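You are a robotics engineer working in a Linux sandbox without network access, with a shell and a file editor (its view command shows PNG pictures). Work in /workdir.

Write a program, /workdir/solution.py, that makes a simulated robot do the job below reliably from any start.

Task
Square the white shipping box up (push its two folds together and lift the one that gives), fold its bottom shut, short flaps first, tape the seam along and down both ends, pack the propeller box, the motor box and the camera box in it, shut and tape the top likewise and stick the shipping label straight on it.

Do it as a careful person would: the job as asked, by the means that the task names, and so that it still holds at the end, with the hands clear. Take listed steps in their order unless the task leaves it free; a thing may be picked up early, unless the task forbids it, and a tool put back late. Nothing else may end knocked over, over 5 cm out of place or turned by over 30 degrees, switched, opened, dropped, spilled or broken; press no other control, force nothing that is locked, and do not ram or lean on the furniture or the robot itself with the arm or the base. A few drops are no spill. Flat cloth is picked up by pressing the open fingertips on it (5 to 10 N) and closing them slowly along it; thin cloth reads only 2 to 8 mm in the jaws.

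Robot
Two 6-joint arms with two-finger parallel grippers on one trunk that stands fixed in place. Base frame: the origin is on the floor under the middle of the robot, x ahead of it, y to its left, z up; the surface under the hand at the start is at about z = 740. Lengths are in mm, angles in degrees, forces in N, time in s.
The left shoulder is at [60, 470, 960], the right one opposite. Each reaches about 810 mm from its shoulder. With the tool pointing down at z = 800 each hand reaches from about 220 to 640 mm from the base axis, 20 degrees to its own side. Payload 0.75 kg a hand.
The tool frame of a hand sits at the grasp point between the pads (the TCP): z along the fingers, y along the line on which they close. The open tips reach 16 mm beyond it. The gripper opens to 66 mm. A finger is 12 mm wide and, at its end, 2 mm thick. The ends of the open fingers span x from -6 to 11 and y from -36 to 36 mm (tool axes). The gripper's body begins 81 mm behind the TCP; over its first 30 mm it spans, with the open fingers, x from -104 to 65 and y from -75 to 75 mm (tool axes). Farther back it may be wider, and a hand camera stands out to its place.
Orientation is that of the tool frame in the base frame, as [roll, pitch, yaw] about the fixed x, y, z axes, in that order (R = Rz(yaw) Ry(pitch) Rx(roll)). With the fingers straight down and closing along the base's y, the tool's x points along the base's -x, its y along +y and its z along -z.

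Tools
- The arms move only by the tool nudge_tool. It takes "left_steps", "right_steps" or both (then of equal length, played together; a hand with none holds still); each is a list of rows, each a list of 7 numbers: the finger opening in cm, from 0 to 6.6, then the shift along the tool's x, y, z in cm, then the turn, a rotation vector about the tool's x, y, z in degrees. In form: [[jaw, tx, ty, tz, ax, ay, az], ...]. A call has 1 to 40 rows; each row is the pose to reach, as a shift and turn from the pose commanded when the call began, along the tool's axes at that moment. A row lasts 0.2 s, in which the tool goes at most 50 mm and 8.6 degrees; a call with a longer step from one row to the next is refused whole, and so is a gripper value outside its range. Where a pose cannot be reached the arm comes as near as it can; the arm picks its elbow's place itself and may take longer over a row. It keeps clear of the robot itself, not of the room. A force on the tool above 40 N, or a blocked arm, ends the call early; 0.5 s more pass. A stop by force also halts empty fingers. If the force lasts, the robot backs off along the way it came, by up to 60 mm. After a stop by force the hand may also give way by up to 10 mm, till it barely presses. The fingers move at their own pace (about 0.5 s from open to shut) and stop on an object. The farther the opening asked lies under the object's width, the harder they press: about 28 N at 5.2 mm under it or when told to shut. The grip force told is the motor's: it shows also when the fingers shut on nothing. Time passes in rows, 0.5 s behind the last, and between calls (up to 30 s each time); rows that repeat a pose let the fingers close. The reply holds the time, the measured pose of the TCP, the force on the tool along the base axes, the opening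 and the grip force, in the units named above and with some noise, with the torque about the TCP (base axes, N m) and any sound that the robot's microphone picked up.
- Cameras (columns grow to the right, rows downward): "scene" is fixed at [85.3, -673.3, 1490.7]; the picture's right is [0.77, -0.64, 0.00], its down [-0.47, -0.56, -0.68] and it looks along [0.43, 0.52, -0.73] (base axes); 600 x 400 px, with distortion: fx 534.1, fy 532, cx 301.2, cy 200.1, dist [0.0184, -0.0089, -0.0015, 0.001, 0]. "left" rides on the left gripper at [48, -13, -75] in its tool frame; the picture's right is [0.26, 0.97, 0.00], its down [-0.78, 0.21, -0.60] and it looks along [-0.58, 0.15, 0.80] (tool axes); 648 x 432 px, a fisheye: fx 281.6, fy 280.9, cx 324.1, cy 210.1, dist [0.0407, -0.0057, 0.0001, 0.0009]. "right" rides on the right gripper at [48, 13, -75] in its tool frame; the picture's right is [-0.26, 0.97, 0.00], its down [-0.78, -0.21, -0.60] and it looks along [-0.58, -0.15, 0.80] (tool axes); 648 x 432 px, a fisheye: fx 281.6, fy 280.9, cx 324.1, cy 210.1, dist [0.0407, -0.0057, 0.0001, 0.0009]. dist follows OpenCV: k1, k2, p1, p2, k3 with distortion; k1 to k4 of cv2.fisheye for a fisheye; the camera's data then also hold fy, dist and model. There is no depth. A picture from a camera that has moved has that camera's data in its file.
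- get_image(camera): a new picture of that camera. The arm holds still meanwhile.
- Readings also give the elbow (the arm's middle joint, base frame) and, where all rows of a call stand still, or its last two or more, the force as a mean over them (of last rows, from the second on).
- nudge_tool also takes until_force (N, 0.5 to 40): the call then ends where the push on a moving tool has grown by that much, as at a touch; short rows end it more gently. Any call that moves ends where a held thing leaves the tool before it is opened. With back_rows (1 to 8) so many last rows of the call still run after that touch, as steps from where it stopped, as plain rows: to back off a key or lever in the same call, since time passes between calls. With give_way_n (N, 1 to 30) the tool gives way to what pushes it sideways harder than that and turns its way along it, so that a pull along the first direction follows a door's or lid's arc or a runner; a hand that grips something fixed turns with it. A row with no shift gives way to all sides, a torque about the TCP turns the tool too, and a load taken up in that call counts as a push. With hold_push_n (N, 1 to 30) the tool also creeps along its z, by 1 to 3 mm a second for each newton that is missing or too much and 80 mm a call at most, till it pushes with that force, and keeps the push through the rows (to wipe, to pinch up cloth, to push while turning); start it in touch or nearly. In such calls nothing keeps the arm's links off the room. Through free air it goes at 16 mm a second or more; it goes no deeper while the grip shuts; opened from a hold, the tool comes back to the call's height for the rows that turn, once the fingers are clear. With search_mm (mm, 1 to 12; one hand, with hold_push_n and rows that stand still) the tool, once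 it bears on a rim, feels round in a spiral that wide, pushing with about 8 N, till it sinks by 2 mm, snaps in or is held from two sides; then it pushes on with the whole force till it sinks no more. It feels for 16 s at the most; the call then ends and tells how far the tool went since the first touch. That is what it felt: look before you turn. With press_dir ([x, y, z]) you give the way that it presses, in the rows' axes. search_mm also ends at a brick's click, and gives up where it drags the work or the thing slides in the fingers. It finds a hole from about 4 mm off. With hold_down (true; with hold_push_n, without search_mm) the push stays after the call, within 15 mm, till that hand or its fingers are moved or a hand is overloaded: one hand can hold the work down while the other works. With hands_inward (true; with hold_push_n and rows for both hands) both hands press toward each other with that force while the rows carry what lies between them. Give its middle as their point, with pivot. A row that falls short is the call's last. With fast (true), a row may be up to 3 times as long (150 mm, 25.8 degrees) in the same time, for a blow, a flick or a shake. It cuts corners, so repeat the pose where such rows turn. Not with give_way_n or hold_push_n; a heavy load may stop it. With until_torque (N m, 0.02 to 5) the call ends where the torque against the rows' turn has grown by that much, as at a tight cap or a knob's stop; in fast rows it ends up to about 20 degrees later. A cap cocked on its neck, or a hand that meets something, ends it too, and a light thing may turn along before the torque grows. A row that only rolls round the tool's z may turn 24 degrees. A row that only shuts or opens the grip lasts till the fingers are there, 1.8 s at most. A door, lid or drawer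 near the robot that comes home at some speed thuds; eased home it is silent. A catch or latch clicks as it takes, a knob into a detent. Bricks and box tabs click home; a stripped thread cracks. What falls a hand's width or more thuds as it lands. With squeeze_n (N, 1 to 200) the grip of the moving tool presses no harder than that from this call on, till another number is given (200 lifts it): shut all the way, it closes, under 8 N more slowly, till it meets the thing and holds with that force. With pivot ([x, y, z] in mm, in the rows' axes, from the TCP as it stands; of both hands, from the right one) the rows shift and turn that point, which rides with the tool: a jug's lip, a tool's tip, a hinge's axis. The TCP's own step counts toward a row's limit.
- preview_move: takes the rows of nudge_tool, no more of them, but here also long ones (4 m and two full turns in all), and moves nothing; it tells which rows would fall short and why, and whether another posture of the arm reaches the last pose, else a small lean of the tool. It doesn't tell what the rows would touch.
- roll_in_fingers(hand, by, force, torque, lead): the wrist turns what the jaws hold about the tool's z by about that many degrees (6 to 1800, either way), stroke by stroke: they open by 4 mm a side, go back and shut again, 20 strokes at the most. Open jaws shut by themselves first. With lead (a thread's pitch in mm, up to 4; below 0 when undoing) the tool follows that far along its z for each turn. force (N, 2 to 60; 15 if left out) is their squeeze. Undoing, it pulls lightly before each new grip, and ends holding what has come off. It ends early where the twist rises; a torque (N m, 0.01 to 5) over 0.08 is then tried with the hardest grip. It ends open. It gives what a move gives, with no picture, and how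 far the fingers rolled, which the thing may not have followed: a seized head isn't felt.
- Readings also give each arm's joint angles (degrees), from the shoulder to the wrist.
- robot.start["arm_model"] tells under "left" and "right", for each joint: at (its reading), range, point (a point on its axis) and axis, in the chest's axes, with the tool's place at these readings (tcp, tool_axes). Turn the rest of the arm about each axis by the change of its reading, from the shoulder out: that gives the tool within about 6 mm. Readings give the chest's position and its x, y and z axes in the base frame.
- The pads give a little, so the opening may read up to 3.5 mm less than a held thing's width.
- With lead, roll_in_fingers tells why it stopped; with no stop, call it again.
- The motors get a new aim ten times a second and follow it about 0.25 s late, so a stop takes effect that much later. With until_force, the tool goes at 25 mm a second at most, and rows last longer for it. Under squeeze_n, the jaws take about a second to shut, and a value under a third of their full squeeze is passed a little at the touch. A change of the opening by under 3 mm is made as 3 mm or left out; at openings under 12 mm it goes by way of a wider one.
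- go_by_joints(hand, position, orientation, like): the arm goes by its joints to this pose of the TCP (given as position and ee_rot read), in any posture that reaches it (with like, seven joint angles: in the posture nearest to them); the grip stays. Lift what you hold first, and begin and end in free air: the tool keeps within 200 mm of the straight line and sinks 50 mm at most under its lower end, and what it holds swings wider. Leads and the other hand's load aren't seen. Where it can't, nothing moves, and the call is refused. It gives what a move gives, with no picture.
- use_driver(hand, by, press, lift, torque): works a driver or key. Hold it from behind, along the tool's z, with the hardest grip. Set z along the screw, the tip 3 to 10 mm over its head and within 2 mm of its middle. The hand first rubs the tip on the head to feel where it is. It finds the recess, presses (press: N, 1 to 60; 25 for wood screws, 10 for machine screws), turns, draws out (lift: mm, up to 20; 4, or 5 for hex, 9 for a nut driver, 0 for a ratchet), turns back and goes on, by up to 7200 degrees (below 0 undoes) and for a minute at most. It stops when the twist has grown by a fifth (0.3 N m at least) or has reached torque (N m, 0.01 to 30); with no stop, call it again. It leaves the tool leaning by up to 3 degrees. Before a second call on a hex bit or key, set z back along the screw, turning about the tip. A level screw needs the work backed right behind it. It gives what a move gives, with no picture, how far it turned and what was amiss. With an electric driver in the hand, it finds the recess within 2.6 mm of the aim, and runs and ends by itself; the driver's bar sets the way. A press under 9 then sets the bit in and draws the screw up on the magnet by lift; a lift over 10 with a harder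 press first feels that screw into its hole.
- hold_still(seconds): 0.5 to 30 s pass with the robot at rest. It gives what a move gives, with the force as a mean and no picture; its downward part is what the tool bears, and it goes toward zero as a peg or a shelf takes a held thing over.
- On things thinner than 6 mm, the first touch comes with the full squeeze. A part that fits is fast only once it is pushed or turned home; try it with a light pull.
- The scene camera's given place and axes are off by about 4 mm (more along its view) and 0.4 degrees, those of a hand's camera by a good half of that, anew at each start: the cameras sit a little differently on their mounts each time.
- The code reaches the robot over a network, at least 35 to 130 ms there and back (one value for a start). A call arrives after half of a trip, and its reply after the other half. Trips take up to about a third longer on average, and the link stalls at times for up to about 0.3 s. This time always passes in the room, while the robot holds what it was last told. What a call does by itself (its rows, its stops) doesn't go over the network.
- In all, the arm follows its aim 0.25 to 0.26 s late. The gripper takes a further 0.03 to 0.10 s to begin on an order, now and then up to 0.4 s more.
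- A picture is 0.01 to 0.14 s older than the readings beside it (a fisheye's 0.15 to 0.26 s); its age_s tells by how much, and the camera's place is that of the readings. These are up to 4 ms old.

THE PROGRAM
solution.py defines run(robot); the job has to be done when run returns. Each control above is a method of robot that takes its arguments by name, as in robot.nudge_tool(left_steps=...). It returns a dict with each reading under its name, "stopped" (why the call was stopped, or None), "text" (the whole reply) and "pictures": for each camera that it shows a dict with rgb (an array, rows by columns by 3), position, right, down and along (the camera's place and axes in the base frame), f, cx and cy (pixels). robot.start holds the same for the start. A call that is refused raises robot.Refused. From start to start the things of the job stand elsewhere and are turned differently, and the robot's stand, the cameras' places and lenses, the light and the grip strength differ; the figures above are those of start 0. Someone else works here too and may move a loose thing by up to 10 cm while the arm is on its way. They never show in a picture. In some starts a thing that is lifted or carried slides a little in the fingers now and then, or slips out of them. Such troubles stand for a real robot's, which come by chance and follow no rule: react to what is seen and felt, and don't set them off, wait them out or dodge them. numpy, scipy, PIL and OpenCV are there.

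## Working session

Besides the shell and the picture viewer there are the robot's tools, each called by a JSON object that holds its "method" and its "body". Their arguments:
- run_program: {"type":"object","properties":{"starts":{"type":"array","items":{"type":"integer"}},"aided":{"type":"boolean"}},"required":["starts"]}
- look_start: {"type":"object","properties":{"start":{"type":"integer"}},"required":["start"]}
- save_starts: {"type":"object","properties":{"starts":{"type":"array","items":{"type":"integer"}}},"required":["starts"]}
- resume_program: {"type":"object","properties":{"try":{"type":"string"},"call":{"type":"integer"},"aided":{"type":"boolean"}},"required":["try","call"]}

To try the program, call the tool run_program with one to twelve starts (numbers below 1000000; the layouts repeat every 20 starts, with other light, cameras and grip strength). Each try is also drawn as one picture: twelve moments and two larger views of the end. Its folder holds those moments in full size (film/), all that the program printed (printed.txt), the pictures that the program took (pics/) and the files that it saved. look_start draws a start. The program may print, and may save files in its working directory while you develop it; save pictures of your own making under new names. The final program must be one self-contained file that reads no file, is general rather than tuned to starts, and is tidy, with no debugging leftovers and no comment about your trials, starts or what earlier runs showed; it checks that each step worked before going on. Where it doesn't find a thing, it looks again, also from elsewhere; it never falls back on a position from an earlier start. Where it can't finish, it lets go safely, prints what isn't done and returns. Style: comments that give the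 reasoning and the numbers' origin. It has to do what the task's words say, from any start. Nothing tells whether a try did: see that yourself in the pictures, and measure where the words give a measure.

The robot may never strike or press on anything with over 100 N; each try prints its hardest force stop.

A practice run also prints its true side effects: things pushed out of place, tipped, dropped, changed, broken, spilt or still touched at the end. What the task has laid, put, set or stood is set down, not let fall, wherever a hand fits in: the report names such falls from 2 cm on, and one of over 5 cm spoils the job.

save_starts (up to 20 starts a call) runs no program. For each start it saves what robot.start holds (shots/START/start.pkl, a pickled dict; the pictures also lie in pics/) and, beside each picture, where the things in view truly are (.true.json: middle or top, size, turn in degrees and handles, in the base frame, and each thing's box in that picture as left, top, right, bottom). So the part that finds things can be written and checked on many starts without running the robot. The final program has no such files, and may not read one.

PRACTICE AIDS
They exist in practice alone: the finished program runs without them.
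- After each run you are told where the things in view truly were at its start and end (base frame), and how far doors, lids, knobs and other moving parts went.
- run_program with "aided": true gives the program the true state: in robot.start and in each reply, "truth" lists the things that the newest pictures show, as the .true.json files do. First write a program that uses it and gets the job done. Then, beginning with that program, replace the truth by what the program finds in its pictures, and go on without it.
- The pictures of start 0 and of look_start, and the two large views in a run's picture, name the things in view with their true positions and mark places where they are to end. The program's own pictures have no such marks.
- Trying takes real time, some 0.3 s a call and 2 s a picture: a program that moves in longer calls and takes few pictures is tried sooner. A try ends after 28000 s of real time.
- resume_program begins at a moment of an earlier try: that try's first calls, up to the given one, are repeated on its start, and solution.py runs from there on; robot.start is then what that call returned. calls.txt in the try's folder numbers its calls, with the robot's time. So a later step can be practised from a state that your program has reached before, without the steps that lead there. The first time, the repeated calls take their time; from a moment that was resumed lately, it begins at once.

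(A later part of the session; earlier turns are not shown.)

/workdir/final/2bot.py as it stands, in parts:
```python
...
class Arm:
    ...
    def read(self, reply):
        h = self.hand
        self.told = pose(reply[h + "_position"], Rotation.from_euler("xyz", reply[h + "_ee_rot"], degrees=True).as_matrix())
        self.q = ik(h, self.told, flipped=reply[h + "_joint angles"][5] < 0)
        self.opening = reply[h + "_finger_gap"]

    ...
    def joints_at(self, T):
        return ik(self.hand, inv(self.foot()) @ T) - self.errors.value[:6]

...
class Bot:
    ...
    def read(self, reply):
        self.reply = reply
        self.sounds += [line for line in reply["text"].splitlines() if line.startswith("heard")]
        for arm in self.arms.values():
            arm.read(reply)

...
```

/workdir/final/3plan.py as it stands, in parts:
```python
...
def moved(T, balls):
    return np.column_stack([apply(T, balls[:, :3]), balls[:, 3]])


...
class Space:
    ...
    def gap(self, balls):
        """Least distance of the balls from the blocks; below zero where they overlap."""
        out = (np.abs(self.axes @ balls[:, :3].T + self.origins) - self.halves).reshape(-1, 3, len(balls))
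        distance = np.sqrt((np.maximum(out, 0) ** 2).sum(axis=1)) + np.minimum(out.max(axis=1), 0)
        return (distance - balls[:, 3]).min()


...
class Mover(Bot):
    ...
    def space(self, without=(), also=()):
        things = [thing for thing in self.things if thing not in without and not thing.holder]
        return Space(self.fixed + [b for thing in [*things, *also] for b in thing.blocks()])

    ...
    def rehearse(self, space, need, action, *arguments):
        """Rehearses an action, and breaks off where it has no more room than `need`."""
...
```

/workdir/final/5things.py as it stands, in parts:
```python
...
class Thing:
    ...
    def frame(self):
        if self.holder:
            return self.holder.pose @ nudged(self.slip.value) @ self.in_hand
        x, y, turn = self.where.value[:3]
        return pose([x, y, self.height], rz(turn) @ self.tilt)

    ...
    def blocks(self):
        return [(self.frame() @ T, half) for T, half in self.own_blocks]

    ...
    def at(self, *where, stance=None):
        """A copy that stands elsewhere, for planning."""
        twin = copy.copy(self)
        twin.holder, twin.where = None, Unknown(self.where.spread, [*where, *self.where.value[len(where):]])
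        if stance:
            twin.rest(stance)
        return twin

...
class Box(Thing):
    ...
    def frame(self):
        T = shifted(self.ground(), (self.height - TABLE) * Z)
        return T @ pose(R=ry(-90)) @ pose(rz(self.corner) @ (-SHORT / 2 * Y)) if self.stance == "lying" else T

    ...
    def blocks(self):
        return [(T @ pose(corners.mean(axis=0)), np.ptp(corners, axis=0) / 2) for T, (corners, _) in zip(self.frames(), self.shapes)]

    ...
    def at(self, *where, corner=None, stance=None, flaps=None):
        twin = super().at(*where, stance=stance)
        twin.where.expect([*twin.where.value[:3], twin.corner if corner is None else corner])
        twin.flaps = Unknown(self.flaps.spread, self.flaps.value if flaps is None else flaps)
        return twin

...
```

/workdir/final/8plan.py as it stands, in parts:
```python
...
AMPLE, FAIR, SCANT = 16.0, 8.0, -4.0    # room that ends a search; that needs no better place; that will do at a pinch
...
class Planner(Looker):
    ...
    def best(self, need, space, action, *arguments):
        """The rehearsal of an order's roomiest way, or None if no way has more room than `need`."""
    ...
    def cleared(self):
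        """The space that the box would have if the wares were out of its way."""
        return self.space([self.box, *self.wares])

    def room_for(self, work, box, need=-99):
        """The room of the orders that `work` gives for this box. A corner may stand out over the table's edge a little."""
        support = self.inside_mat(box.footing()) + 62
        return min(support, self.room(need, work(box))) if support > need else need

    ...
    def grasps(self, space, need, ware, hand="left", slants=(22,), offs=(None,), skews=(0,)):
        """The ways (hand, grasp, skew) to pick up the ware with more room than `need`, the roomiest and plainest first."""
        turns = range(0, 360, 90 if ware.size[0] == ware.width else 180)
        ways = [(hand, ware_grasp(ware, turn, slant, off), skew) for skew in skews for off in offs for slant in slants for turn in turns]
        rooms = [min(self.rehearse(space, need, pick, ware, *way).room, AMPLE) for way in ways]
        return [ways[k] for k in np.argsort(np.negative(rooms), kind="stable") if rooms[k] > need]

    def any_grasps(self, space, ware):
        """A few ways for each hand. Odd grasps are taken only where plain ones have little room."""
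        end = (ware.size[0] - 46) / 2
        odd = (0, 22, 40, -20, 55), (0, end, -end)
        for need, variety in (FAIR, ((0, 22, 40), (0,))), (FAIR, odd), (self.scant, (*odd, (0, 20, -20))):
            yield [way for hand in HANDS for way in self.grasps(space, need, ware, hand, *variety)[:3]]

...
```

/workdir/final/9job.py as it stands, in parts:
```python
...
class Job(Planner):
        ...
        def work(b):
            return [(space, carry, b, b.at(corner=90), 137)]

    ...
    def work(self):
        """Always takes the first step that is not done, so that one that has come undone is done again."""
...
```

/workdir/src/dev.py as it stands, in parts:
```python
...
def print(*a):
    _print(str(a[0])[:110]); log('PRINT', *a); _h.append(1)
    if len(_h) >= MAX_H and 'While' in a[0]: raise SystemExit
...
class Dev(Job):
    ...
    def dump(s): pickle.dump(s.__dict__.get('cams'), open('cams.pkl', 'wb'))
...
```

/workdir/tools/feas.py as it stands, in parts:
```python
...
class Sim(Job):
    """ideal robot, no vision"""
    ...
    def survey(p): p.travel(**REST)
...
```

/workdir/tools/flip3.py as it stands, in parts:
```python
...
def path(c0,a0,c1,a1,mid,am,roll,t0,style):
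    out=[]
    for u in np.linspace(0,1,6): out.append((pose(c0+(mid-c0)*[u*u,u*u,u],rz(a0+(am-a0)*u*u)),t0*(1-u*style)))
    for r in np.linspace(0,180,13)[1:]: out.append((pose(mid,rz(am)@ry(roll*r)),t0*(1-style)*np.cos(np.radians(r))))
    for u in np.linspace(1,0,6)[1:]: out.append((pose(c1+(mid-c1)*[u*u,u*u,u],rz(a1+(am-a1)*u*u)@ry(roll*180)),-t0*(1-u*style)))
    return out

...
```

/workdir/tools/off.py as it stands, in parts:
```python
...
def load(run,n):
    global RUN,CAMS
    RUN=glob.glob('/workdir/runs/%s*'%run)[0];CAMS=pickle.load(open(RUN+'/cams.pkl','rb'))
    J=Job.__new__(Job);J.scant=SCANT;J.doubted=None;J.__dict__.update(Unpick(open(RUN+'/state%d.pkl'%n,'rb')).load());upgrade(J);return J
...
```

```bash
cd /workdir && cat > /tmp/o5.py <<'E'
exec(open('/workdir/tools/off.py').read())
J=load('115_start47',80)
w=J.wares[2]; now=J.space([w])
for ways in J.any_grasps(now,w):
    print('--')
    for h,g,sk in ways:
        T=w.frame()@g
        print(h,sk,'slant',np.degrees(np.arccos(-T[2,2])).round(),'z',T[:3,2].round(2),'p',T[:3,3],'room',J.rehearse(now,-99,pick,w,h,g,sk).room, J.arms[h].joints_at(T))
print(J.feeder.frame(), J.feeder.blocks(), J.label.blocks())
print(J.box.blocks())
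E
python3 /tmp/o5.py; sed -n 1,275p final/5things.py
```

```text
--
--
right 0 slant 55.0 z [-0.   0.8 -0.6] p [473.   20.2 771. ] room 8.148763644666587 [  37.6   58.9   66.6   76.    44.  -106.7]
--
left 20 slant 55.0 z [ 0.  -0.8 -0.6] p [473.   20.2 771. ] room -2.8015194178609697 [-34.8  53.6  78.5 -82.1  40.6 118.4]
left 20 slant 55.0 z [ 0.  -0.8 -0.6] p [472.4  44.2 771. ] room -3.0086249475800066 [-32.6  51.6  83.  -83.5  41.9 122.5]
left 20 slant 55.0 z [ 0.  -0.8 -0.6] p [472.7  32.2 771. ] room -3.9544673302977813 [-33.7  52.6  80.8 -82.9  41.3 120.5]
right -20 slant 40.0 z [-0.   0.6 -0.8] p [473.   20.2 771. ] room 15.348324176156783 [ 40.5  58.4  59.   46.7  44.9 -78.4]
right -20 slant 55.0 z [-0.   0.8 -0.6] p [473.   20.2 771. ] room 11.911996180946062 [  37.6   58.9   66.6   76.    44.  -106.7]
right -20 slant 40.0 z [-0.   0.6 -0.8] p [472.7  32.2 771. ] room 11.509525256775362 [ 41.5  60.2  55.3  45.1  45.7 -75.6]
[[  1.   -0.2   0.  571.1]
 [  0.2   1.    0.   66.3]
 [  0.    0.    1.  777.5]
 [  0.    0.    0.    1. ]] [(array([[  1. ,  -0.2,   0. , 596.5],
       [  0.2,   1. ,   0. ,  72. ],
       [  0. ,   0. ,   1. , 777.5],
       [  0. ,   0. ,   0. ,   1. ]]), array([59. , 60. , 37.5]))] [(array([[  1. ,  -0.2,   0. , 571.1],
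       [  0.2,   1. ,   0. ,  66.3],
       [  0. ,   0. ,   1. , 815. ],
       [  0. ,   0. ,   0. ,   1. ]]), array([57., 38.,  2.]))]
[(array([[   0. ,    0.1,   -1. ,  455. ],
       [   0. ,    1. ,    0.1, -125.3],
       [   1. ,   -0. ,    0. ,  748.1],
       [   0. ,    0. ,    0. ,    1. ]]), array([ 1.8, 75. , 46.5])), (array([[   0. ,    0.1,   -1. ,  371.2],
       [   0. ,    1. ,    0.1, -118.5],
       [   1. ,   -0. ,    0. ,  748.1],
       [   0. ,    0. ,    0. ,    1. ]]), array([ 1.8, 72. , 37.5])), (array([[   0. ,   -0.1,    1. ,  538.7],
       [   0. ,   -1. ,   -0.1, -132.1],
       [   1. ,    0. ,   -0. ,  748.1],
       [   0. ,    0. ,    0. ,    1. ]]), array([ 1.8, 72. , 37.5])), (array([[  -0. ,   -0.1,   -1. ,  437.2],
       [  -0. ,   -1. ,    0.1, -344.7],
       [  -1. ,    0. ,    0. ,  744.6],
       [   0. ,    0. ,    0. ,    1. ]]), array([ 1.8, 75. , 46.5])), (array([[  -0. ,   -0.1,   -1. ,  353.5],
       [  -0. ,   -1. ,    0.1, -337.9],
       [  -1. ,    0. ,    0. ,  744.6],
       [   0. ,    0. ,    0. ,    1. ]]), array([ 1.8, 72. , 37.5])), (array([[  -0. ,    0.1,    1. ,  520.9],
       [  -0. ,    1. ,   -0.1, -351.5],
       [  -1. ,   -0. ,   -0. ,  744.6],
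       [   0. ,    0. ,    0. ,    1. ]]), array([ 1.8, 72. , 37.5])), (array([[   0. ,    0.1,   -1. ,  440. ],
       [  -0. ,    1. ,    0.1, -309.7],
       [   1. ,    0. ,    0. ,  751. ],
       [   0. ,    0. ,    0. ,    1. ]]), array([  1.8, 110. ,  50.5])), (array([[   0. ,    0.1,   -1. ,  352.3],
       [  -0. ,    1. ,    0.1, -302.6],
       [   1. ,    0. ,    0. ,  751. ],
       [   0. ,    0. ,    0. ,    1. ]]), array([  1.8, 107. ,  37.5])), (array([[   0. ,   -0.1,    1. ,  527.7],
       [  -0. ,   -1. ,   -0.1, -316.8],
       [   1. ,    0. ,   -0. ,  751. ],
       [   0. ,    0. ,    0. ,    1. ]]), array([  1.8, 107. ,  37.5])), (array([[  -0. ,   -0.1,   -1. ,  452.1],
       [   0. ,   -1. ,    0.1, -160.3],
       [  -1. ,   -0. ,    0. ,  741.8],
       [   0. ,    0. ,    0. ,    1. ]]), array([  1.8, 110. ,  50.5])), (array([[  -0. ,   -0.1,   -1. ,  364.4],
       [   0. ,   -1. ,    0.1, -153.2],
       [  -1. ,   -0. ,    0. ,  741.8],
       [   0. ,    0. ,    0. ,    1. ]]), array([  1.8, 107. ,  37.5])), (array([[  -0. ,    0.1,    1. ,  539.8],
       [   0. ,    1. ,   -0.1, -167.4],
       [  -1. ,    0. ,   -0. ,  741.8],
       [   0. ,    0. ,    0. ,    1. ]]), array([  1.8, 107. ,  37.5]))]


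# ---------------------------------------------------------------------------------------------------------------
# The things of the job. Their sizes were measured in the pictures.


def cuboid(size, centre=(0, 0, 0)):
    return np.array(list(itertools.product((-0.5, 0.5), repeat=3))) * size + centre


class Thing:
    """A rigid thing, on the table (`where` holds x, y and its turn) or in a hand (`slip` is how it has slid there).

    `shapes` are its coloured solids, `own_blocks` the room that it takes, `levels` the heights and colours by which it is
    sought, within `region` and `turns`. After a fall it may rest in any of its `stances`.
    """

    mass, middle, tip, width, shaded = 0.05, np.zeros(3), np.zeros(3), 0.0, False
    stance, stances, tilt = None, [], np.eye(3)

    def __init__(self, name):
        self.name, self.holder, self.in_hand, self.met, self.packed = name, None, None, 0.0, False
        # Jaws fix a thing along their own y; it slides across that and turns about it.
        self.where, self.slip = Unknown([60, 60, 30]), Unknown([6, 1.5, 6, 2, 8, 2])

    @property
    def unknowns(self):
        return [self.slip if self.holder else self.where]

    def frame(self):
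        if self.holder:
            return self.holder.pose @ nudged(self.slip.value) @ self.in_hand
        x, y, turn = self.where.value[:3]
        return pose([x, y, self.height], rz(turn) @ self.tilt)

    def frames(self):
        return [self.frame()] * len(self.shapes)

    def solids(self):
        return [(apply(T, corners), colour) for T, (corners, colour) in zip(self.frames(), self.shapes)]

    def blocks(self):
        return [(self.frame() @ T, half) for T, half in self.own_blocks]

    def own_balls(self):
        return fill(self.own_blocks)

    def ascent(self, grasp):
        """The poses through which it is lifted, relative to where it lies."""
        return [pose(height * Z) for height in (8, 40, 75)]

    def rest(self, stance):
        self.stance = stance

    def at(self, *where, stance=None):
        """A copy that stands elsewhere, for planning."""
        twin = copy.copy(self)
        twin.holder, twin.where = None, Unknown(self.where.spread, [*where, *self.where.value[len(where):]])
        if stance:
            twin.rest(stance)
        return twin

    def guesses(self):
        return [self.at()] + [self.at(stance=stance) for stance in self.stances if stance != self.stance]

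    def become(self, twin):
        self.where.expect(twin.where.value)
        self.rest(twin.stance)
        self.met = twin.met

    def taken_by(self, arm, in_hand):
        self.holder, self.in_hand, arm.held = arm, in_hand, self
        self.slip.expect(0)

    def set_free(self):
        T = self.frame()
        self.where.expect([*T[:2, 3], heading(T[:, 0])])
        self.holder.held = self.holder = None


class Ware(Thing):
    """One of the three small boxes.

    Its slot: x, y and turn in the shipping box, the roll that keeps the hand off the near flap, and how far from its
    middle it is held. The hand fits in only with its rail along the box, so the wares lie crosswise; and they keep to
    the middle, where the short flaps do not reach when they are creased.
    """

    region, turns = ((160, 700), (-250, 450)), np.arange(-90, 90, 5)

    def __init__(self, name, size, colour, slot):
        super().__init__(name)
        self.colour, self.slot = colour, slot
        a, b, c = size
        self.stances = [sides for sides in dict.fromkeys([size, (a, c, b), (b, c, a)]) if sides[2] < 2 * sides[0]]
        self.rest(size)

    def rest(self, stance):
        """A stance is the length, width and height that it then has."""
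        self.stance, self.size, self.width, self.height = stance, vec(*stance), stance[1], TABLE + stance[2] / 2
        self.shapes, self.own_blocks = [(cuboid(stance), self.colour)], [block([0, 0, 0], stance)]
        self.levels, self.own_balls = [(TABLE + stance[2] - 8, self.colour)], fill(self.own_blocks)


class Gun(Thing):
    """The tape gun: x from the handle to the head, z across the roll, away from the plate. Its tip is the roller's axis."""

    mass, middle, tip, width = 0.45, vec(22, -3, 0), vec(137.5, -52, 0), 21.0
    region, turns = ((160, 720), (-780, 200)), np.arange(0, 360, 4)
    roll, hub = (np.array([rz(a) @ [r, 0, z] for a in range(0, 360, 10) for z in zs]) + [35, 7, 0] for r, zs in ((54, (-24, 24)), (38, (24, 24.1))))
    handle = np.vstack([cuboid(size, [-89, -17, 0]) for size in ([127, 21, 26], [123, 11, 36])])
    plate = np.array([(x, y, z) for x, y in ((-42, -32), (-42, 24), (64, 25), (145, -46), (132, -55)) for z in (-29, -27)])
    own_blocks = [block([35, 7, 0], [108, 56, 56], rz(a)) for a in (0, 60, 120)] + [
        block([-89, -17, 0], [127, 22, 36]), block([113, -35, 0], [85, 28, 56], rz(-35)), block([-25, 0, -26], [50, 50, 6])]
    # For each side that it can rest on: its tilt, the height of its frame, and the levels.
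    stances = {"plate": (np.eye(3), 29, [(50, ORANGE), (40, BLUE)]), "hub": (ry(-3.5) @ rx(180), 27, [(25, ORANGE), (30, BLUE)]),
               "roller": (rx(90) @ rz(8), 48, [(70, ORANGE), (20, BLUE)]), "roll": (rx(-90) @ rz(-21), 48, [(65, ORANGE), (30, BLUE)])}

    def __init__(self):
        super().__init__("tape gun")
        self.rest("plate")

    def rest(self, stance):
        self.stance, (self.tilt, height, levels) = stance, self.stances[stance]
        self.height, self.levels = TABLE + height, [(TABLE + z, colour) for z, colour in levels]

    @property
    def shapes(self):
        """A hand that has its camera on the side of the head sees the hub, whose dark rim is the clearest outline."""
        if self.holder and self.in_hand[0, 0] > 0:
            return [(self.hub, BLUE)]
        return [(self.roll, ORANGE), (self.handle, BLUE)] + [(self.plate, WHITE)] * (self.stance == "hub")

    def raised(self, angle, back=0, up=0):
        """Its pose relative to where it lies, when it is raised by the handle while the head stays on the table."""
        side = -1 if self.stance == "hub" else 1
        head = vec(149, 0, -28 * side)
        return pose(head + [-back, 0, up * side], ry(angle * side)) @ pose(-head)

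    def ascent(self, grasp):
        """A weak grip lets the head sag unless it hangs by 40 degrees or more. That is harmless in the plain grasp."""
        if grasp[0, 0] < 0:
            return super().ascent(grasp)
        return [self.raised(*stage) for stage in ((3,), (16,), (29,), (42, 0, 1), (52, 35, 15), (62, 105, 40))]


class Label(Thing):
    """The label on its feeder: x points from its free end, which overhangs by 24 mm, to the end that sticks."""

    mass, height, levels = 0.0, TABLE + 75, [(TABLE + 75, WHITE)]
    region, turns = ((330, 750), (-80, 360)), np.arange(-60, 61, 4)
    shapes, own_blocks = [(cuboid([114, 76, 0.2]), WHITE)], [block([0, 0, 0], [114, 76, 4])]


class Feeder(Thing):
    """It is placed by the label on it."""

    height, shapes, own_blocks = TABLE + 37.5, [], [block([26, 0, 0], [118, 120, 75])]


class Leaflet(Thing):
    """It stands like a roof, with the ridge along y."""

    height, levels = TABLE, [(TABLE + 5, WHITE), (TABLE + 60, WHITE)]
    region, turns = ((560, 920), (-420, 60)), np.arange(-30, 31, 3)
    shapes = [(np.array([[x, y, z] for y in (-210, 210) for x, z in ((-96.5, 0), (96.5, 0), (0, 265))]), WHITE)]
    own_blocks = [block([side * 43.5, 0, 131], [10, 420, 282], ry(-side * 20)) for side in (1, -1)]


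LONG, SHORT, CARD, FLAP = 220.0, 150.0, 3.5, 75.0    # inside
LONG_HINGE, SHORT_HINGE = 50.5, 46.5                 # from the walls' middle: the short flaps fold under the long ones
HINGES = (SHORT_HINGE, SHORT_HINGE, LONG_HINGE, LONG_HINGE)


class Box(Thing):
    """The shipping box. Its y runs along the long walls, its z along the tube, toward the flaps that are worked on.

    `where` also holds the corner angle (0 flat, 90 square), `flaps` the angles (0 upright, 90 shut) of those flaps at
    +y, -y, +x and -x. It lies on the long wall at -x, stands on its open top flaps, or stands on its shut bottom.
    """

    region = (200, 600), (-330, 100)
    shapes = [(part, WHITE) for length, hinge in zip((SHORT, SHORT, LONG, LONG), HINGES) for part in (
        cuboid([CARD, length, 2 * hinge], [CARD / 2, 0, 0]), *[cuboid([CARD, length - 6, FLAP], [0, 0, FLAP / 2])] * 2)]

    def __init__(self):
        super().__init__("shipping box")
        self.where, self.flaps = Unknown([60, 60, 30, 10], [0, 0, 0, 2]), Unknown([3] * 4)
        self.stance = "lying"

    @property
    def unknowns(self):
        return [self.where] if self.stance == "lying" else [self.where, self.flaps]

    @property
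    def height(self):
        return TABLE + {"lying": CARD, "on flaps": LONG_HINGE + FLAP, "on bottom": LONG_HINGE + CARD / 2}[self.stance]

    @property
    def turns(self):
        return np.arange(-45, 46 if self.stance == "lying" else 135, 3)

    @property
    def shaded(self):
        return self.stance != "lying"

    @property
    def levels(self):
        return [(self.height + dz, WHITE) for dz in ((3 + SHORT / 2 * sin(self.corner - 2),) if self.stance == "lying" else (-40, 40))]

    @property
    def corner(self):
        return self.where.value[3]

    def ground(self):
        """On the table, under the middle of the tube or, while it lies, of the wall that it lies on."""
        x, y, turn = self.where.value[:3]
        return pose([x, y, TABLE], rz(turn))

    def frame(self):
        T = shifted(self.ground(), (self.height - TABLE) * Z)
        return T @ pose(R=ry(-90)) @ pose(rz(self.corner) @ (-SHORT / 2 * Y)) if self.stance == "lying" else T

    def rim(self):
        """Level with the hinges of the long flaps; shut, these lie with half their thickness above it."""
        return self.frame() @ pose(LONG_HINGE * Z)

    def frames(self):
        middle, across = self.frame(), rz(self.corner) @ -Y
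        walls = [pose(LONG / 2 * Y, rz(self.corner)), pose(-LONG / 2 * Y, rz(self.corner + 180)),
                 pose(SHORT / 2 * across), pose(-SHORT / 2 * across, rz(180))]
        below = rx(180) @ ry(-90 * (self.stance == "on bottom"))
        return [middle @ wall @ part for wall, hinge, angle in zip(walls, HINGES, self.flaps.value) for part in (
            np.eye(4), pose([CARD / 2, 0, hinge], ry(-angle)), pose([CARD / 2, 0, -hinge], below))]

    def blocks(self):
        return [(T @ pose(corners.mean(axis=0)), np.ptp(corners, axis=0) / 2) for T, (corners, _) in zip(self.frames(), self.shapes)]

    def balls(self):
        return np.vstack([moved(T, balls) for T, balls in zip(self.frames(), PANEL_BALLS)])

    def inner_points(self):
        """Points on the walls, well inside their edges."""
        spots = np.array([(CARD / 2, y, z) for y in np.linspace(-1, 1, 9) for z in np.linspace(-42, 42, 5)])
        return np.vstack([apply(T, spots * [1, length / 2 - 6, 1]) for T, length in zip(self.frames()[::3], (SHORT, SHORT, LONG, LONG))])

    def floor_points(self):
        """Points inside the upright box, level with the tops of the wares."""
        return apply(self.ground(), [(x, y, 36) for x in range(-70, 71, 7) for y in range(-105, 106, 7)])

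    def tape_track(self):
        """Points that the tape has to cover on the seam and on each end, with the normals there."""
        rim = self.rim()
        seam = apply(rim, [(x, y, CARD) for x in (-9, 9) for y in range(-104, 105, 8)]), rim[:3, 2]
        return [seam] + [(apply(rim, [(x, side * (LONG / 2 + CARD), z) for x in (-9, 9) for z in range(-40, -9, 5)]), side * rim[:3, 1]) for side in (1, -1)]

    def footing(self):
        """The corners on which it rests."""
        if self.stance == "lying":
            return apply(self.ground(), cuboid([2 * LONG_HINGE, LONG + SHORT, 0], [0, -SHORT / 2, 0]))
        return np.vstack([apply(T, [[0, -LONG / 2, 0], [0, LONG / 2, 0]]) for T in self.frames()[6::3]])

    def at(self, *where, corner=None, stance=None, flaps=None):
        twin = super().at(*where, stance=stance)
        twin.where.expect([*twin.where.value[:3], twin.corner if corner is None else corner])
        twin.flaps = Unknown(self.flaps.spread, self.flaps.value if flaps is None else flaps)
        return twin

    def become(self, twin):
        super().become(twin)
        self.flaps.expect(twin.flaps.value)


PANEL_BALLS = [fill([block(corners.mean(axis=0), np.ptp(corners, axis=0))]) for corners, _ in Box.shapes]
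```

View /workdir/runs/115_start47/pics/102_left.png

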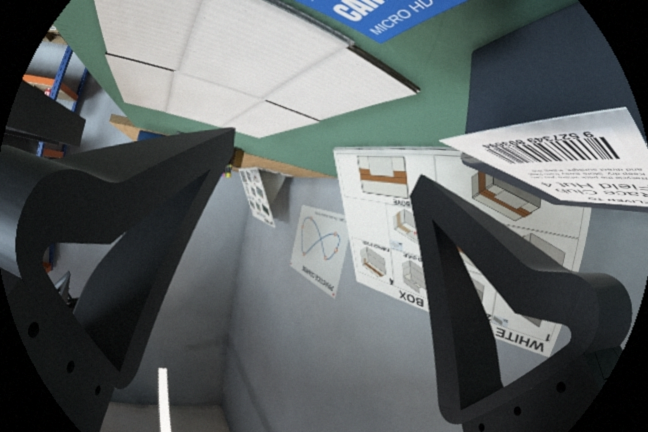

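```bash
cd /workdir && cat tools/fa.sh; cat tools/feas.py; cat tools/why.py; ls -la v/layouts.pkl
```

```text
#!/bin/bash
# fa.sh layouts... : offline planning on two CPUs; details in v/f_N.txt
cd /workdir; export OMP_NUM_THREADS=1 OPENBLAS_NUM_THREADS=1
printf '%s\n' "$@" | xargs -P2 -I{} sh -c 'V=1 timeout ${T:-400} python3 tools/feas.py {} > v/f_{}.txt 2>&1'
for k in "$@"; do grep -h "^[0-9]* [0-9]*s \|While\|Error" v/f_$k.txt | sed -E 's/ \.//g' | cut -c1-220; done
import sys,pickle,time,glob,os
for f in sorted(glob.glob('/workdir/final/[1-9]*.py')): exec(compile(open(f).read(),f,'exec'))
np.set_printoptions(suppress=True,linewidth=200,precision=0)
L=pickle.load(open('/workdir/v/layouts.pkl','rb'))
class R0: start=pickle.load(open('/workdir/shots/10/start.pkl','rb'))
exec(open('/workdir/tools/why.py').read())
VERB=os.environ.get('V')
share=lambda shots,points,colour,outward=None: 0 if outward is None else 1
class Sim(Job):
    """ideal robot, no vision"""
    def __init__(p,k):
        super().__init__(R0);p.k=k;l=L[k];p.log=[]
        p.things=p.wares+[p.box,p.gun,p.label,p.feeder,p.leaflet]
        for t in p.things: t.where.expect(l['label' if t is p.feeder else t.name])
        for h in HANDS: p.arms[h].errors.expect(l['err'][h]);p.arms[h].goal=p.arms[h].pose
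        p.mat=l['mat'];p.fixed=[block([500, y, TABLE], [1000, 1000, 80]) for y in (p.mat[:, 0, 1].min() - 570, p.mat[:, 0, 1].max() + 570)]
    def take_over(p,*h): pass
    def survey(p): p.travel(**REST)
    def follow(p,rows,push=None,wait=1):
        for h,R in rows.items(): a=p.arms[h];a.q=R[-1];a.goal=a.pose;a.opening=max(a.jaw,a.held.width if a.held else 0)
    def settle(p,*a,**k): pass
    def grip(p,**o):
        p.jaws(**o)
        for h in o: p.arms[h].opening=p.arms[h].jaw_sent=o[h]
    def shoot(p,c): pass
    def heard(p,s): return True
    def look(p,thing,*g):
        if g: thing.become(g[0])
        p.views([thing.frame()[:3,3]]*2)
    def arrive(p,thing,**poses): p.travel(**poses)
    def hold(p,hand,thing,grasp):
        if not thing.holder: thing.taken_by(p.arms[hand],inv(grasp));p.arms[hand].opening=thing.width
        return inv(thing.in_hand)
    def park(p,ware,swept,box):
        a=ware.where.value.copy();t=time.time();r=super().park(ware,swept,box)
        if r or time.time()-t>0.3:
            p.log.append(('park:' if r else 'NOPARK:')+ware.name[0])
            if VERB: print('   park',ware.name,r,a,ware.where.value,'%.0fs'%(time.time()-t))
        return r
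    def do(p,action,thing,*args,touching=()):
        b=p.best(-200,p.space([thing,*touching]),action,thing,*args)
        p.log.append('%s:%.0f'%(action.__name__[:5],min(b.room,99)) if b.room<FAIR or action in (slide,shove,carry) else '.')
        if VERB and (b.room<AMPLE or VERB=='2'): print('  ',b.way,thing.where.value,*[a.where.value for a in args if isinstance(a,Box)],end=' ');why(p,p.space([thing,*touching]),action,thing,*args,*b.way,top=2)
        super().do(action,thing,*args,touching=touching)
    def note_if_packed(p,ware,shots): ware.packed=True;p.things.remove(ware);return True
    def note_if_taped(p): p.taped.add(p.box.stance)
    def recover(p): raise GiveUp('hindered')
if __name__=='__main__':
    for k in [int(a) for a in sys.argv[1:]] or L:
        p=Sim(k);t=time.time()
        try: p.survey();p.gun_home=p.gun.at();p.work()
        except GiveUp: pass
        print(k,'%.0fs'%(time.time()-t),' '.join(p.log),flush=True)
"""why(J, space, action, *args): lists the tightest constraints of a rehearsal"""
def why(J, space, action, *args, top=4, print=print):
    rec=[]; orig=Rehearsal.travel
    def travel(self, **poses):
        for h,T in poses.items():
            arm=self.arms[h]; q=arm.joints_at(T); balls=true_balls(arm,q,self.jaw[h],self.load[h]); body=balls[:LINK_BALLS+len(HAND_BALLS)]
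            def worst(sp,b):
                g=[sp.gap(x[None]) for x in b]; k=int(np.argmin(g)); return g[k],k,b[k,:3].round()
            stretch=REACH-np.linalg.norm(T[:3,3]-HAND*T[:3,2]-SHOULDER[h]); lim=np.minimum(Q_MAX-q,np.where(np.arange(6)==2,99,np.where(np.arange(6)==4,np.interp(q[4], [0, 8, 108], [-7, 0, 300])/3,q-Q_MIN)))
            p=T[:3,3].round()
            rec.append((stretch,h,'stretch',p)); rec.append((3*lim.min(),h,'q%d'%(lim.argmin()+1),p,q.round()))
            g,k,b=worst(self.space,balls); rec.append((g+5,h,'things',p,k,b))
            g,k,b=worst(BODY,balls); rec.append((g+5,h,'body',p,k,b))
            g,k,b=worst(BODY,arm_balls(h,q,self.jaw[h])); rec.append((g+5,h,'body read',p,k,b))
            rec.append((FEET.gap(balls[LINK_BALLS:])+5,h,'feet',p)); rec.append(((body[:,2]-body[:,3]).min()-TABLE+15,h,'table',p))
        orig(self,**poses)
        if len(self.balls)==2: rec.append((10+apart(*self.balls.values()),'both','apart',*[T[:3,3].round() for T in self.at.values()]))
    Rehearsal.travel=travel
    try: r=J.rehearse(space,-999,action,*args)
    finally: Rehearsal.travel=orig
    print(action.__name__,'room %.0f'%r.room); seen=set()
    for x in sorted(rec,key=lambda x:x[0]):
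        if x[1:3] not in seen and len(seen)<top: seen.add(x[1:3]); print('   %.0f'%x[0],*x[1:])
-rw-r--r-- 1 agent agent 16371 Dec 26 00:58 v/layouts.pkl
```

```bash
cd /workdir && time tools/fa.sh $(seq 20 39)
```

```text
Still running in the background as job /tmp/bash_jobs.1000/94709d3c08f0 (pid 17535).
```

```bash
cat /tmp/bash_jobs.1000/94709d3c08f0/stdout /tmp/bash_jobs.1000/94709d3c08f0/stderr; cd /workdir; grep -h -A2 "pick room" v/f_*.txt | grep -v "^--" | cut -c1-150 | head -60
```

```text
20 72s park:p pick:7 park:c slide:20 carry:28 carry:24 carry:33 carry:36 shove:8
21 83s park:p park:m pick:5 park:c slide:24 carry:28 carry:24 carry:20 carry:30 shove:8
22 169s park:p slide:3 open_:3 park:m stand:-3 carry:46 carry:23 carry:24 carry:9 tape:4
23 134s park:p park:c slide:25 park:m carry:24 carry:17 carry:18 carry:15
24 79s pick:-0 park:p park:m slide:21 carry:28 carry:15 park:c carry:20 carry:31 shove:2
25 91s park:c slide:13 carry:28 carry:29 carry:35 pick:2 carry:35 tape:5 shove:8
26 109s park:p park:m slide:18 park:c carry:20 carry:23 pick:7 carry:30
27 69s pick:-3 park:c slide:19 park:m carry:28 carry:29 carry:23 pick:3 carry:31 shove:13
28 44s park:p park:m slide:14 carry:28 carry:24 carry:35 carry:26 shove:13
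29 62s park:p park:m slide:25 carry:28 carry:24 park:m carry:35 carry:35 shove:10
30 54s park:p park:m slide:16 carry:28 park:c carry:24 carry:28 carry:35
31 55s park:p slide:34 carry:28 carry:29 carry:60 pick:3 carry:22 shove:16
32 76s park:p park:c slide:25 park:m carry:28 carry:24 carry:35 carry:41 shove:10
33 56s park:p park:m slide:37 carry:28 carry:29 NOPARK:c carry:27 NOPARK:c park:c carry:24 shove:14
34 61s park:p slide:16 carry:28 carry:29 park:m carry:38 pick:1 carry:20
35 79s park:p slide:30 carry:28 carry:24 carry:35 carry:34
36 61s park:m park:c slide:12 carry:28 carry:24 pick:3 carry:18
37 62s pick:1 park:p park:m slide:17 carry:28 carry:29 carry:51 carry:21 shove:14
While trying to stick the label on: no room to peel the label.
38 132s park:p park:m slide:8 open_:4 park:c stand:7 carry:36 carry:24 carry:18 carry:25 peel:-19
39 47s park:p park:m slide:15 park:p carry:19 park:c carry:23 park:c carry:22 NOPARK:c park:c carry:47 shove:11

real	13m53.468s
user	26m31.244s
sys	0m0.847s
   () [373.  53.  86.] pick room 10
   10 left things [373.  53. 767.] 27 [417.  50. 815.]
   62 left q2 [373.  53. 767.] [-53.  47.  73.  -0.  60.  38.]
   () [235.  -8.  80.] pick room 7
   7 left body [233. -20. 771.] 31 [212.  37. 799.]
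   8 left body read [233. -20. 771.] 31 [213.  35. 803.]
   () [262. 162. -44.] pick room 11
   11 left things [262. 162. 817.] 15 [326. 147. 900.]
   35 left body read [262. 162. 777.] 31 [240. 204. 824.]
   () [229. 172.  69.] pick room 5
   5 left body [233. 183. 771.] 31 [210. 227. 816.]
   12 left body read [233. 183. 771.] 31 [217. 221. 818.]
   () [270. 340.  -0.] pick room 12
   12 left q6 [232. 340. 767.] [-28.  18. 137. -13.  44. 164.]
   18 left body [232. 340. 842.] 32 [215. 333. 830.]
   () [ 522. -620.   10.] pick room 16
   16 right stretch [ 507. -640.  966.]
   17 right q5 [ 507. -640.  966.] [-15.  46.  41. -16. 115. 148.]
   () [258. 277. -62.] pick room 13
   13 left body [258. 277. 771.] 27 [218. 256. 819.]
   14 left body read [258. 277. 771.] 27 [219. 249. 819.]
   () [410. 340.   0.] pick room 12
   12 left q5 [448. 340. 767.] [-24.  25. 123.  39.  12. -55.]
   37 left things [448. 340. 807.] 32 [355. 333. 795.]
   () [250. 320.   0.] pick room 13
   13 left q6 [242. 320. 771.] [-32.  20. 132. -13.  45. 164.]
   32 left body [242. 320. 846.] 32 [232. 313. 832.]
   () [443.  -5.  89.] pick room -0
   -0 left things [442. -52. 767.] 31 [486. -37. 812.]
   1 left q2 [442. -52. 767.] [ -50.   68.   34.  -15.   62. -133.]
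   () [350. 280.   0.] pick room 14
   14 left things [388. 280. 767.] 30 [379. 240. 787.]
   24 left q5 [388. 280. 767.] [-37.  23. 128.  51.  16. -85.]
   () [330. 200.  -0.] pick room 12
   12 left things [338. 200. 771.] 20 [384. 178. 917.]
   49 left q5 [338. 200. 771.] [-53.  24. 123.  45.  24. -94.]
   () [389. 274. -20.] pick room 2
   2 left q5 [389. 274. 777.] [-33.  19. 131.  28.   9. -43.]
   30 left things [389. 274. 817.] 35 [397. 278. 800.]
   () [505. -33. -50.] pick room 8
   8 right q5 [505. -33. 777.] [ 45.  47.  82. -18.  11.  29.]
   24 right things [505. -33. 777.] 27 [451. -18. 814.]
   () [290. 180.  -0.] pick room 7
   7 left things [290. 180. 822.] 31 [272. 134. 867.]
   10 left body [290. 180. 777.] 18 [208. 167. 832.]
   () [474.  33. -88.] pick room -3
   -3 left things [474.  21. 771.] 27 [503.  74. 799.]
   30 left table [474.  21. 771.]
   () [426. 213.  77.] pick room 3
   3 left things [435. 250. 767.] 30 [472. 232. 787.]
   79 left table [435. 250. 767.]
   () [430. 380.  -0.] pick room 13
   13 left q5 [468. 380. 767.] [-14.  25. 122.  21.  12. -39.]
   53 left things [468. 380. 767.] 27 [450. 424. 812.]
   () [562.  15. -65.] pick room 12
   12 right q2 [562.  15. 777.] [ 47.  64.  46. -23.  37.  41.]
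   24 right stretch [562.  15. 852.]
   () [284. 124. -41.] pick room 14
   14 left body read [284. 124. 771.] 11 [215. 103. 848.]
   16 left body [284. 124. 771.] 18 [214. 168. 826.]
```

```bash
cd /workdir; tail -22 v/f_38.txt | cut -c1-170; python3 - <<'E'
import pickle,numpy as np
np.set_printoptions(suppress=True,precision=0,linewidth=200)
L=pickle.load(open('/workdir/v/layouts.pkl','rb'))
for k,l in L.items(): print(k,'label',l['label'],'leaflet',l['leaflet'],'gun',l['tape gun'],'box',l['shipping box'][:3], 'mat x',l['mat'][:,0,0].min(),'y',l['mat'][:,0,1].min(),l['mat'][:,0,1].max())
E
```

```text
   () [218. -28. -80.] pick room 8
   8 left body [218. -28. 817.] 32 [211. -23. 800.]
   22 left body read [218. -28. 777.] 31 [227.  17. 817.]
   park motor box True [218. -28. -80.] [410. 280.  -0.] 0s
   ((0, 40, -30, 0), (45, 0, 1)) [ 329. -226.  -17.    2.] [ 361. -118.   15.    2.] slide room 8
   14 right things [ 324. -474.  756.] 31 [ 369. -483.  804.]
   24 left body read [326.   3. 780.] 18 [222.  14. 805.]
   () [ 361. -118.   15.    2.] open_up room 4
   4 right things [ 434. -392.  764.] 17 [ 445. -485.  797.]
   5 left q5 [329.   1. 757.] [-57.  40. 100. -52.  10.  69.]
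   park camera box True [367. 143.  17.] [510. 280.   0.] 0s
   (1,) [ 361. -118.   15.   35.] [333. -60.  10.  45.] stand_up room 7
   7 right stretch [ 377.  -49. 1038.]
   9 right body [ 276. -201.  844.] 27 [ 211. -218.  846.]
   (66, 0) [380. -69.  53.  90.] tape room 12
   12 left q5 [331.  -9. 886.] [-61.  23. 102.   2.  12.  -2.]
   15 right q5 [ 446. -123. 1039.] [ 42.   3. 108.  -2.  13. -16.]
   () [492.  70.  35.] peel room -19
   -19 left things [412.  53. 825.] 27 [359.  45. 815.]
   18 left body read [402.  52. 828.] 23 [199.  40. 882.]
While trying to stick the label on: no room to peel the label.
38 132s . . . . park:p . . park:m slide:8 open_:4 . . park:c stand:7 carry:36 carry:24 . . . . . . carry:18 . . . . . . . carry:25 . . . . . peel:-19
20 label [491. 114.  12.] leaflet [ 681. -192.  -10.] gun [ 429. -530.    6.] box [ 443. -164.   -8.] mat x 180.0 y -780.0 310.0
21 label [500. 107.  -6.] leaflet [ 730. -313.   -0.] gun [ 385. -485.   14.] box [ 342. -147.   29.] mat x 180.0 y -780.0 310.0
22 label [482. 140.   5.] leaflet [ 606. -174.   -5.] gun [ 347. -553.   17.] box [ 321. -124.   -4.] mat x 180.0 y -720.0 370.0
23 label [483.  39. -24.] leaflet [ 725. -138.    3.] gun [ 435. -496.    3.] box [ 303. -138.    4.] mat x 180.0 y -730.0 370.0
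24 label [525.  38.  10.] leaflet [ 844. -245.    2.] gun [ 561. -544.   -3.] box [ 434. -218.   11.] mat x 280.0 y -760.0 320.0
25 label [506. 242.  35.] leaflet [643. -87.  14.] gun [ 395. -417.   -7.] box [355. -43. -14.] mat x 180.0 y -630.0 470.0
26 label [465.  86.  -0.] leaflet [ 725. -244.   -0.] gun [ 369. -563.   11.] box [ 333. -179.   -0.] mat x 180.0 y -780.0 320.0
27 label [572.  67.  13.] leaflet [ 825. -178.  -12.] gun [ 556. -577.   -3.] box [ 454. -160.   -4.] mat x 280.0 y -780.0 310.0
28 label [555. 187.  35.] leaflet [ 771. -197.   -4.] gun [ 416. -507.   23.] box [ 492. -123.  -32.] mat x 230.0 y -680.0 420.0
29 label [559. 166. -12.] leaflet [ 777. -192.  -10.] gun [ 437. -505.   13.] box [ 369. -139.    6.] mat x 230.0 y -730.0 370.0
30 label [515.  82.  -0.] leaflet [ 772. -249.   -0.] gun [ 417. -566.   11.] box [ 382. -182.   -0.] mat x 230.0 y -780.0 310.0
31 label [558. 244. -12.] leaflet [839. -90.  -3.] gun [ 552. -450.    3.] box [385. -72.  -3.] mat x 280.0 y -690.0 410.0
32 label [431. 174. -15.] leaflet [ 714. -312.    3.] gun [ 408. -559.    3.] box [ 423. -160.  -12.] mat x 180.0 y -780.0 320.0
33 label [569.  85.  -0.] leaflet [ 827. -245.   -0.] gun [ 473. -564.   11.] box [ 436. -179.   -0.] mat x 280.0 y -780.0 320.0
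34 label [584. 159. -11.] leaflet [ 763. -178.   -1.] gun [ 486. -510.   -3.] box [ 432. -135.  -19.] mat x 280.0 y -680.0 420.0
35 label [513. 153.  21.] leaflet [ 702. -152.    5.] gun [ 489. -484.    7.] box [ 359. -175.    6.] mat x 220.0 y -730.0 360.0
36 label [535.  68. -14.] leaflet [ 673. -302.    3.] gun [ 369. -597.    6.] box [ 266. -129.    6.] mat x 180.0 y -750.0 320.0
37 label [558. 134.   4.] leaflet [770. -65.   1.] gun [ 454. -498.   11.] box [ 423. -124.   -4.] mat x 280.0 y -730.0 360.0
38 label [492.  70.  35.] leaflet [ 666. -272.  -13.] gun [ 434. -587.    1.] box [ 329. -226.  -17.] mat x 180.0 y -770.0 320.0
39 label [633. 108.   8.] leaflet [ 811. -201.   18.] gun [ 527. -585.   29.] box [ 486. -226.    8.] mat x 330.0 y -770.0 320.0
```

```bash
cd /workdir; cat > tools/upto.py <<'E'
"""upto(k, step): the ideal simulation of layout k up to a step (cached in /tmp)"""
import sys; _a=sys.argv; sys.argv=['x']; _n=__name__; __name__='x'
exec(open('/workdir/tools/feas.py').read()); __name__=_n; sys.argv=_a
class Stop(Exception): pass
class _P(pickle.Pickler):
    def persistent_id(s,o): return o.__name__ if isinstance(o,type) and globals().get(o.__name__) is o else None
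class _U(pickle.Unpickler):
    def persistent_load(s,k): return globals()[k]
def upto(k,step,fresh=False):
    f='/tmp/upto_%d_%s.pkl'%(k,step.replace(' ','_'))
    if fresh or not os.path.exists(f):
        p=Sim(k); at=Sim.attempt
        def attempt(s,name,act):
            if name==step: raise Stop
            return at(s,name,act)
        Sim.attempt=attempt
        try: p.survey();p.gun_home=p.gun.at();p.work()
        except Stop: pass
        finally: Sim.attempt=at
        _P(open(f,'wb')).dump(p.__dict__)
    p=Sim.__new__(Sim);p.__dict__.update(_U(open(f,'rb')).load());return p
E
cat > /tmp/o6.py <<'E'
exec(open('/workdir/tools/upto.py').read())
p=upto(38,'stick the label on'); box,label=p.box,p.label; space=p.cleared()
print(box.where.value)
free=[box,label,p.feeder,*p.wares]
for skew in (-30,-15,0,-45,-60,15):
    b=p.best(-99,p.space(free),peel,label,skew); print(skew,b.room)
print('shove start',p.best(-99,space,shove,box,None).room)
for skew in (-30,-45,-15):
  res=[]
  for x in range(300,481,30):
    for y in range(-260,-20,30):
        for t in range(-20,101,20):
            b=box.at(x,y,t)
            r=p.room_for(lambda b:[(p.space(free,[b]),peel,label,skew),(space,stick,b,label,skew)],b,-5)
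            if r>-5: s=p.best(-99,space,shove,box,b); res.append((round(r),round(s.room),x,y,t))
  print(skew,sorted(res,key=lambda r:-min(r[:2]))[:6])
E
time python3 /tmp/o6.py
```

```text
[380. -69.  53.  90.]
-30 17.566867187078003
-15 27.355952450203098
0 -22.271683027306935
-45 6.165500727257573
-60 3.8704608819663946Traceback (most recent call last):
  File "/tmp/o6.py", line 6, in <module>
    b=p.best(-99,p.space(free),peel,label,skew); print(skew,b.room)
                                                            ^^^^^^
AttributeError: 'NoneType' object has no attribute 'room'

real	1m59.143s
user	1m59.203s
sys	0m0.044s
```

```bash
cd /workdir; sed -i 's/for skew in (-30,-15,0,-45,-60,15):/for skew in (-30,):/' /tmp/o6.py; time python3 /tmp/o6.py
```

```text
[380. -69.  53.  90.]
-30 17.566867187078003
shove start 9.392050364689368Traceback (most recent call last):
  File "/tmp/o6.py", line 15, in <module>
    if r>-5: s=p.best(-99,space,shove,box,b); res.append((round(r),round(s.room),x,y,t))
                                                                         ^^^^^^
AttributeError: 'NoneType' object has no attribute 'room'

real	0m1.184s
user	0m1.323s
sys	0m0.040s
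```

```bash
cd /workdir; sed -i 's/round(s.room),x/round(s.room) if s else -99,x/' /tmp/o6.py; time python3 /tmp/o6.py
```

```text
[380. -69.  53.  90.]
-30 17.566867187078003
shove start 9.392050364689368
-30 [(-2, 0, 330, -170, 60), (7, -7, 420, -260, 40), (16, -7, 420, -230, 40), (16, -7, 420, -200, 40), (16, -7, 420, -170, 40), (14, -7, 420, -140, 40)]
-45 [(6, 8, 360, -140, 60), (5, 8, 360, -110, 60), (1, 8, 390, -110, 60), (6, 0, 330, -170, 60), (6, 0, 330, -140, 60), (6, 0, 330, -110, 60)]
-15 [(0, 0, 330, -170, 60), (0, 0, 330, -140, 60), (-5, -7, 420, -260, 40), (-4, -7, 420, -230, 40), (-1, -7, 420, -200, 40), (4, -7, 420, -170, 40)]
real	0m27.076s
user	0m27.229s
sys	0m0.043s
```

```bash
cd /workdir; cat > /tmp/o5.py <<'E'
exec(open('/workdir/tools/off.py').read())
J=load('115_start47',80)
w=J.wares[2]; now=J.space([w])
ways=list(J.any_grasps(now,w))[1]
res=[]
for spot in itertools.product(range(230,520,20),range(-60,200,20)):
  for turn in range(0,360,45):
    there=w.at(*spot,turn); g=now.gap(moved(there.frame(),w.own_balls))
    if g<5: continue
    for way in ways:
        r=J.rehearse(now,0,put,w,*way[:2],there.frame()).room
        if r>0: res.append((spot,turn,round(g),round(r),len(J.grasps(now,FAIR,there)),len(J.grasps(now,FAIR,there,'left',(0,22,40),(0,)))))
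for r in res: print(r)
E
time python3 /tmp/o5.py | awk 'NR<=70'
```

```text
((230, -60), 0, 67, 12, 1, 2)
((230, -60), 315, 67, 13, 0, 0)
((230, -40), 0, 69, 12, 1, 2)
((230, -40), 315, 69, 13, 0, 0)
((230, -20), 0, 71, 3, 1, 3)
((230, -20), 315, 71, 13, 0, 0)
((230, 0), 315, 73, 13, 0, 0)
((230, 20), 315, 59, 13, 0, 0)
((230, 40), 315, 48, 13, 0, 0)
((230, 60), 315, 42, 2, 0, 0)
((230, 80), 315, 42, 3, 0, 0)
((230, 100), 315, 48, 8, 0, 0)
((250, -60), 0, 47, 12, 0, 2)
((250, -60), 315, 48, 10, 0, 2)
((250, -40), 0, 49, 5, 1, 3)
((250, -40), 315, 49, 10, 0, 2)
((250, -20), 315, 52, 11, 1, 2)
((250, 0), 315, 58, 12, 1, 3)
((250, 20), 315, 45, 13, 1, 3)
((250, 40), 315, 31, 5, 0, 2)
((270, -60), 0, 28, 6, 0, 2)
((270, -60), 270, 38, 10, 1, 4)
((270, -60), 315, 28, 9, 1, 2)
((270, -40), 270, 39, 10, 1, 4)
((270, -40), 315, 30, 10, 1, 2)
((270, -20), 270, 41, 10, 1, 4)
((270, -20), 315, 33, 10, 1, 2)
((270, 0), 270, 34, 10, 2, 5)
((270, 0), 315, 42, 11, 2, 3)
((270, 20), 270, 20, 10, 2, 5)
((270, 20), 315, 33, 12, 0, 2)
((270, 40), 270, 12, 10, 2, 3)
((270, 60), 270, 16, 7, 0, 0)
((270, 160), 270, 38, 0, 2, 6)
((270, 180), 270, 51, 8, 2, 6)
((290, -60), 270, 19, 19, 1, 4)
((290, -60), 315, 10, 9, 1, 3)
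((290, -40), 270, 20, 21, 1, 3)
((290, -40), 315, 11, 10, 1, 3)
((290, -20), 270, 22, 24, 1, 3)
((290, -20), 315, 15, 10, 1, 3)
((290, 0), 270, 26, 26, 2, 4)
((290, 0), 315, 28, 11, 1, 3)
((290, 20), 270, 7, 12, 2, 4)
((290, 20), 315, 16, 10, 0, 0)
((310, -20), 225, 15, 6, 2, 4)
((310, 0), 225, 19, 6, 2, 4)
((310, 0), 270, 15, 13, 1, 3)
((310, 0), 315, 15, 11, 1, 3)
((310, 20), 315, 5, 6, 0, 0)
((310, 180), 225, 37, 6, 2, 6)
((330, 0), 180, 19, 4, 0, 0)
((330, 0), 225, 12, 17, 2, 4)
((330, 0), 270, 8, 10, 1, 3)
((330, 0), 315, 8, 11, 0, 1)
((350, 0), 180, 19, 4, 0, 0)
((350, 0), 225, 7, 12, 2, 4)
((350, 0), 270, 7, 10, 1, 3)
((350, 0), 315, 10, 11, 1, 2)
((370, 0), 225, 10, 15, 2, 3)
((370, 0), 270, 8, 10, 1, 3)
((370, 0), 315, 8, 11, 1, 2)
((390, 0), 225, 11, 12, 0, 2)
((390, 0), 270, 11, 10, 1, 3)
((390, 20), 225, 16, 5, 0, 0)
((390, 20), 270, 6, 11, 1, 3)
((410, 0), 225, 13, 9, 1, 3)
((410, 0), 270, 11, 10, 1, 4)
((410, 20), 225, 28, 6, 2, 5)
((410, 20), 270, 25, 11, 1, 3)
real	0m2.062s
user	0m2.187s
sys	0m0.052s
```

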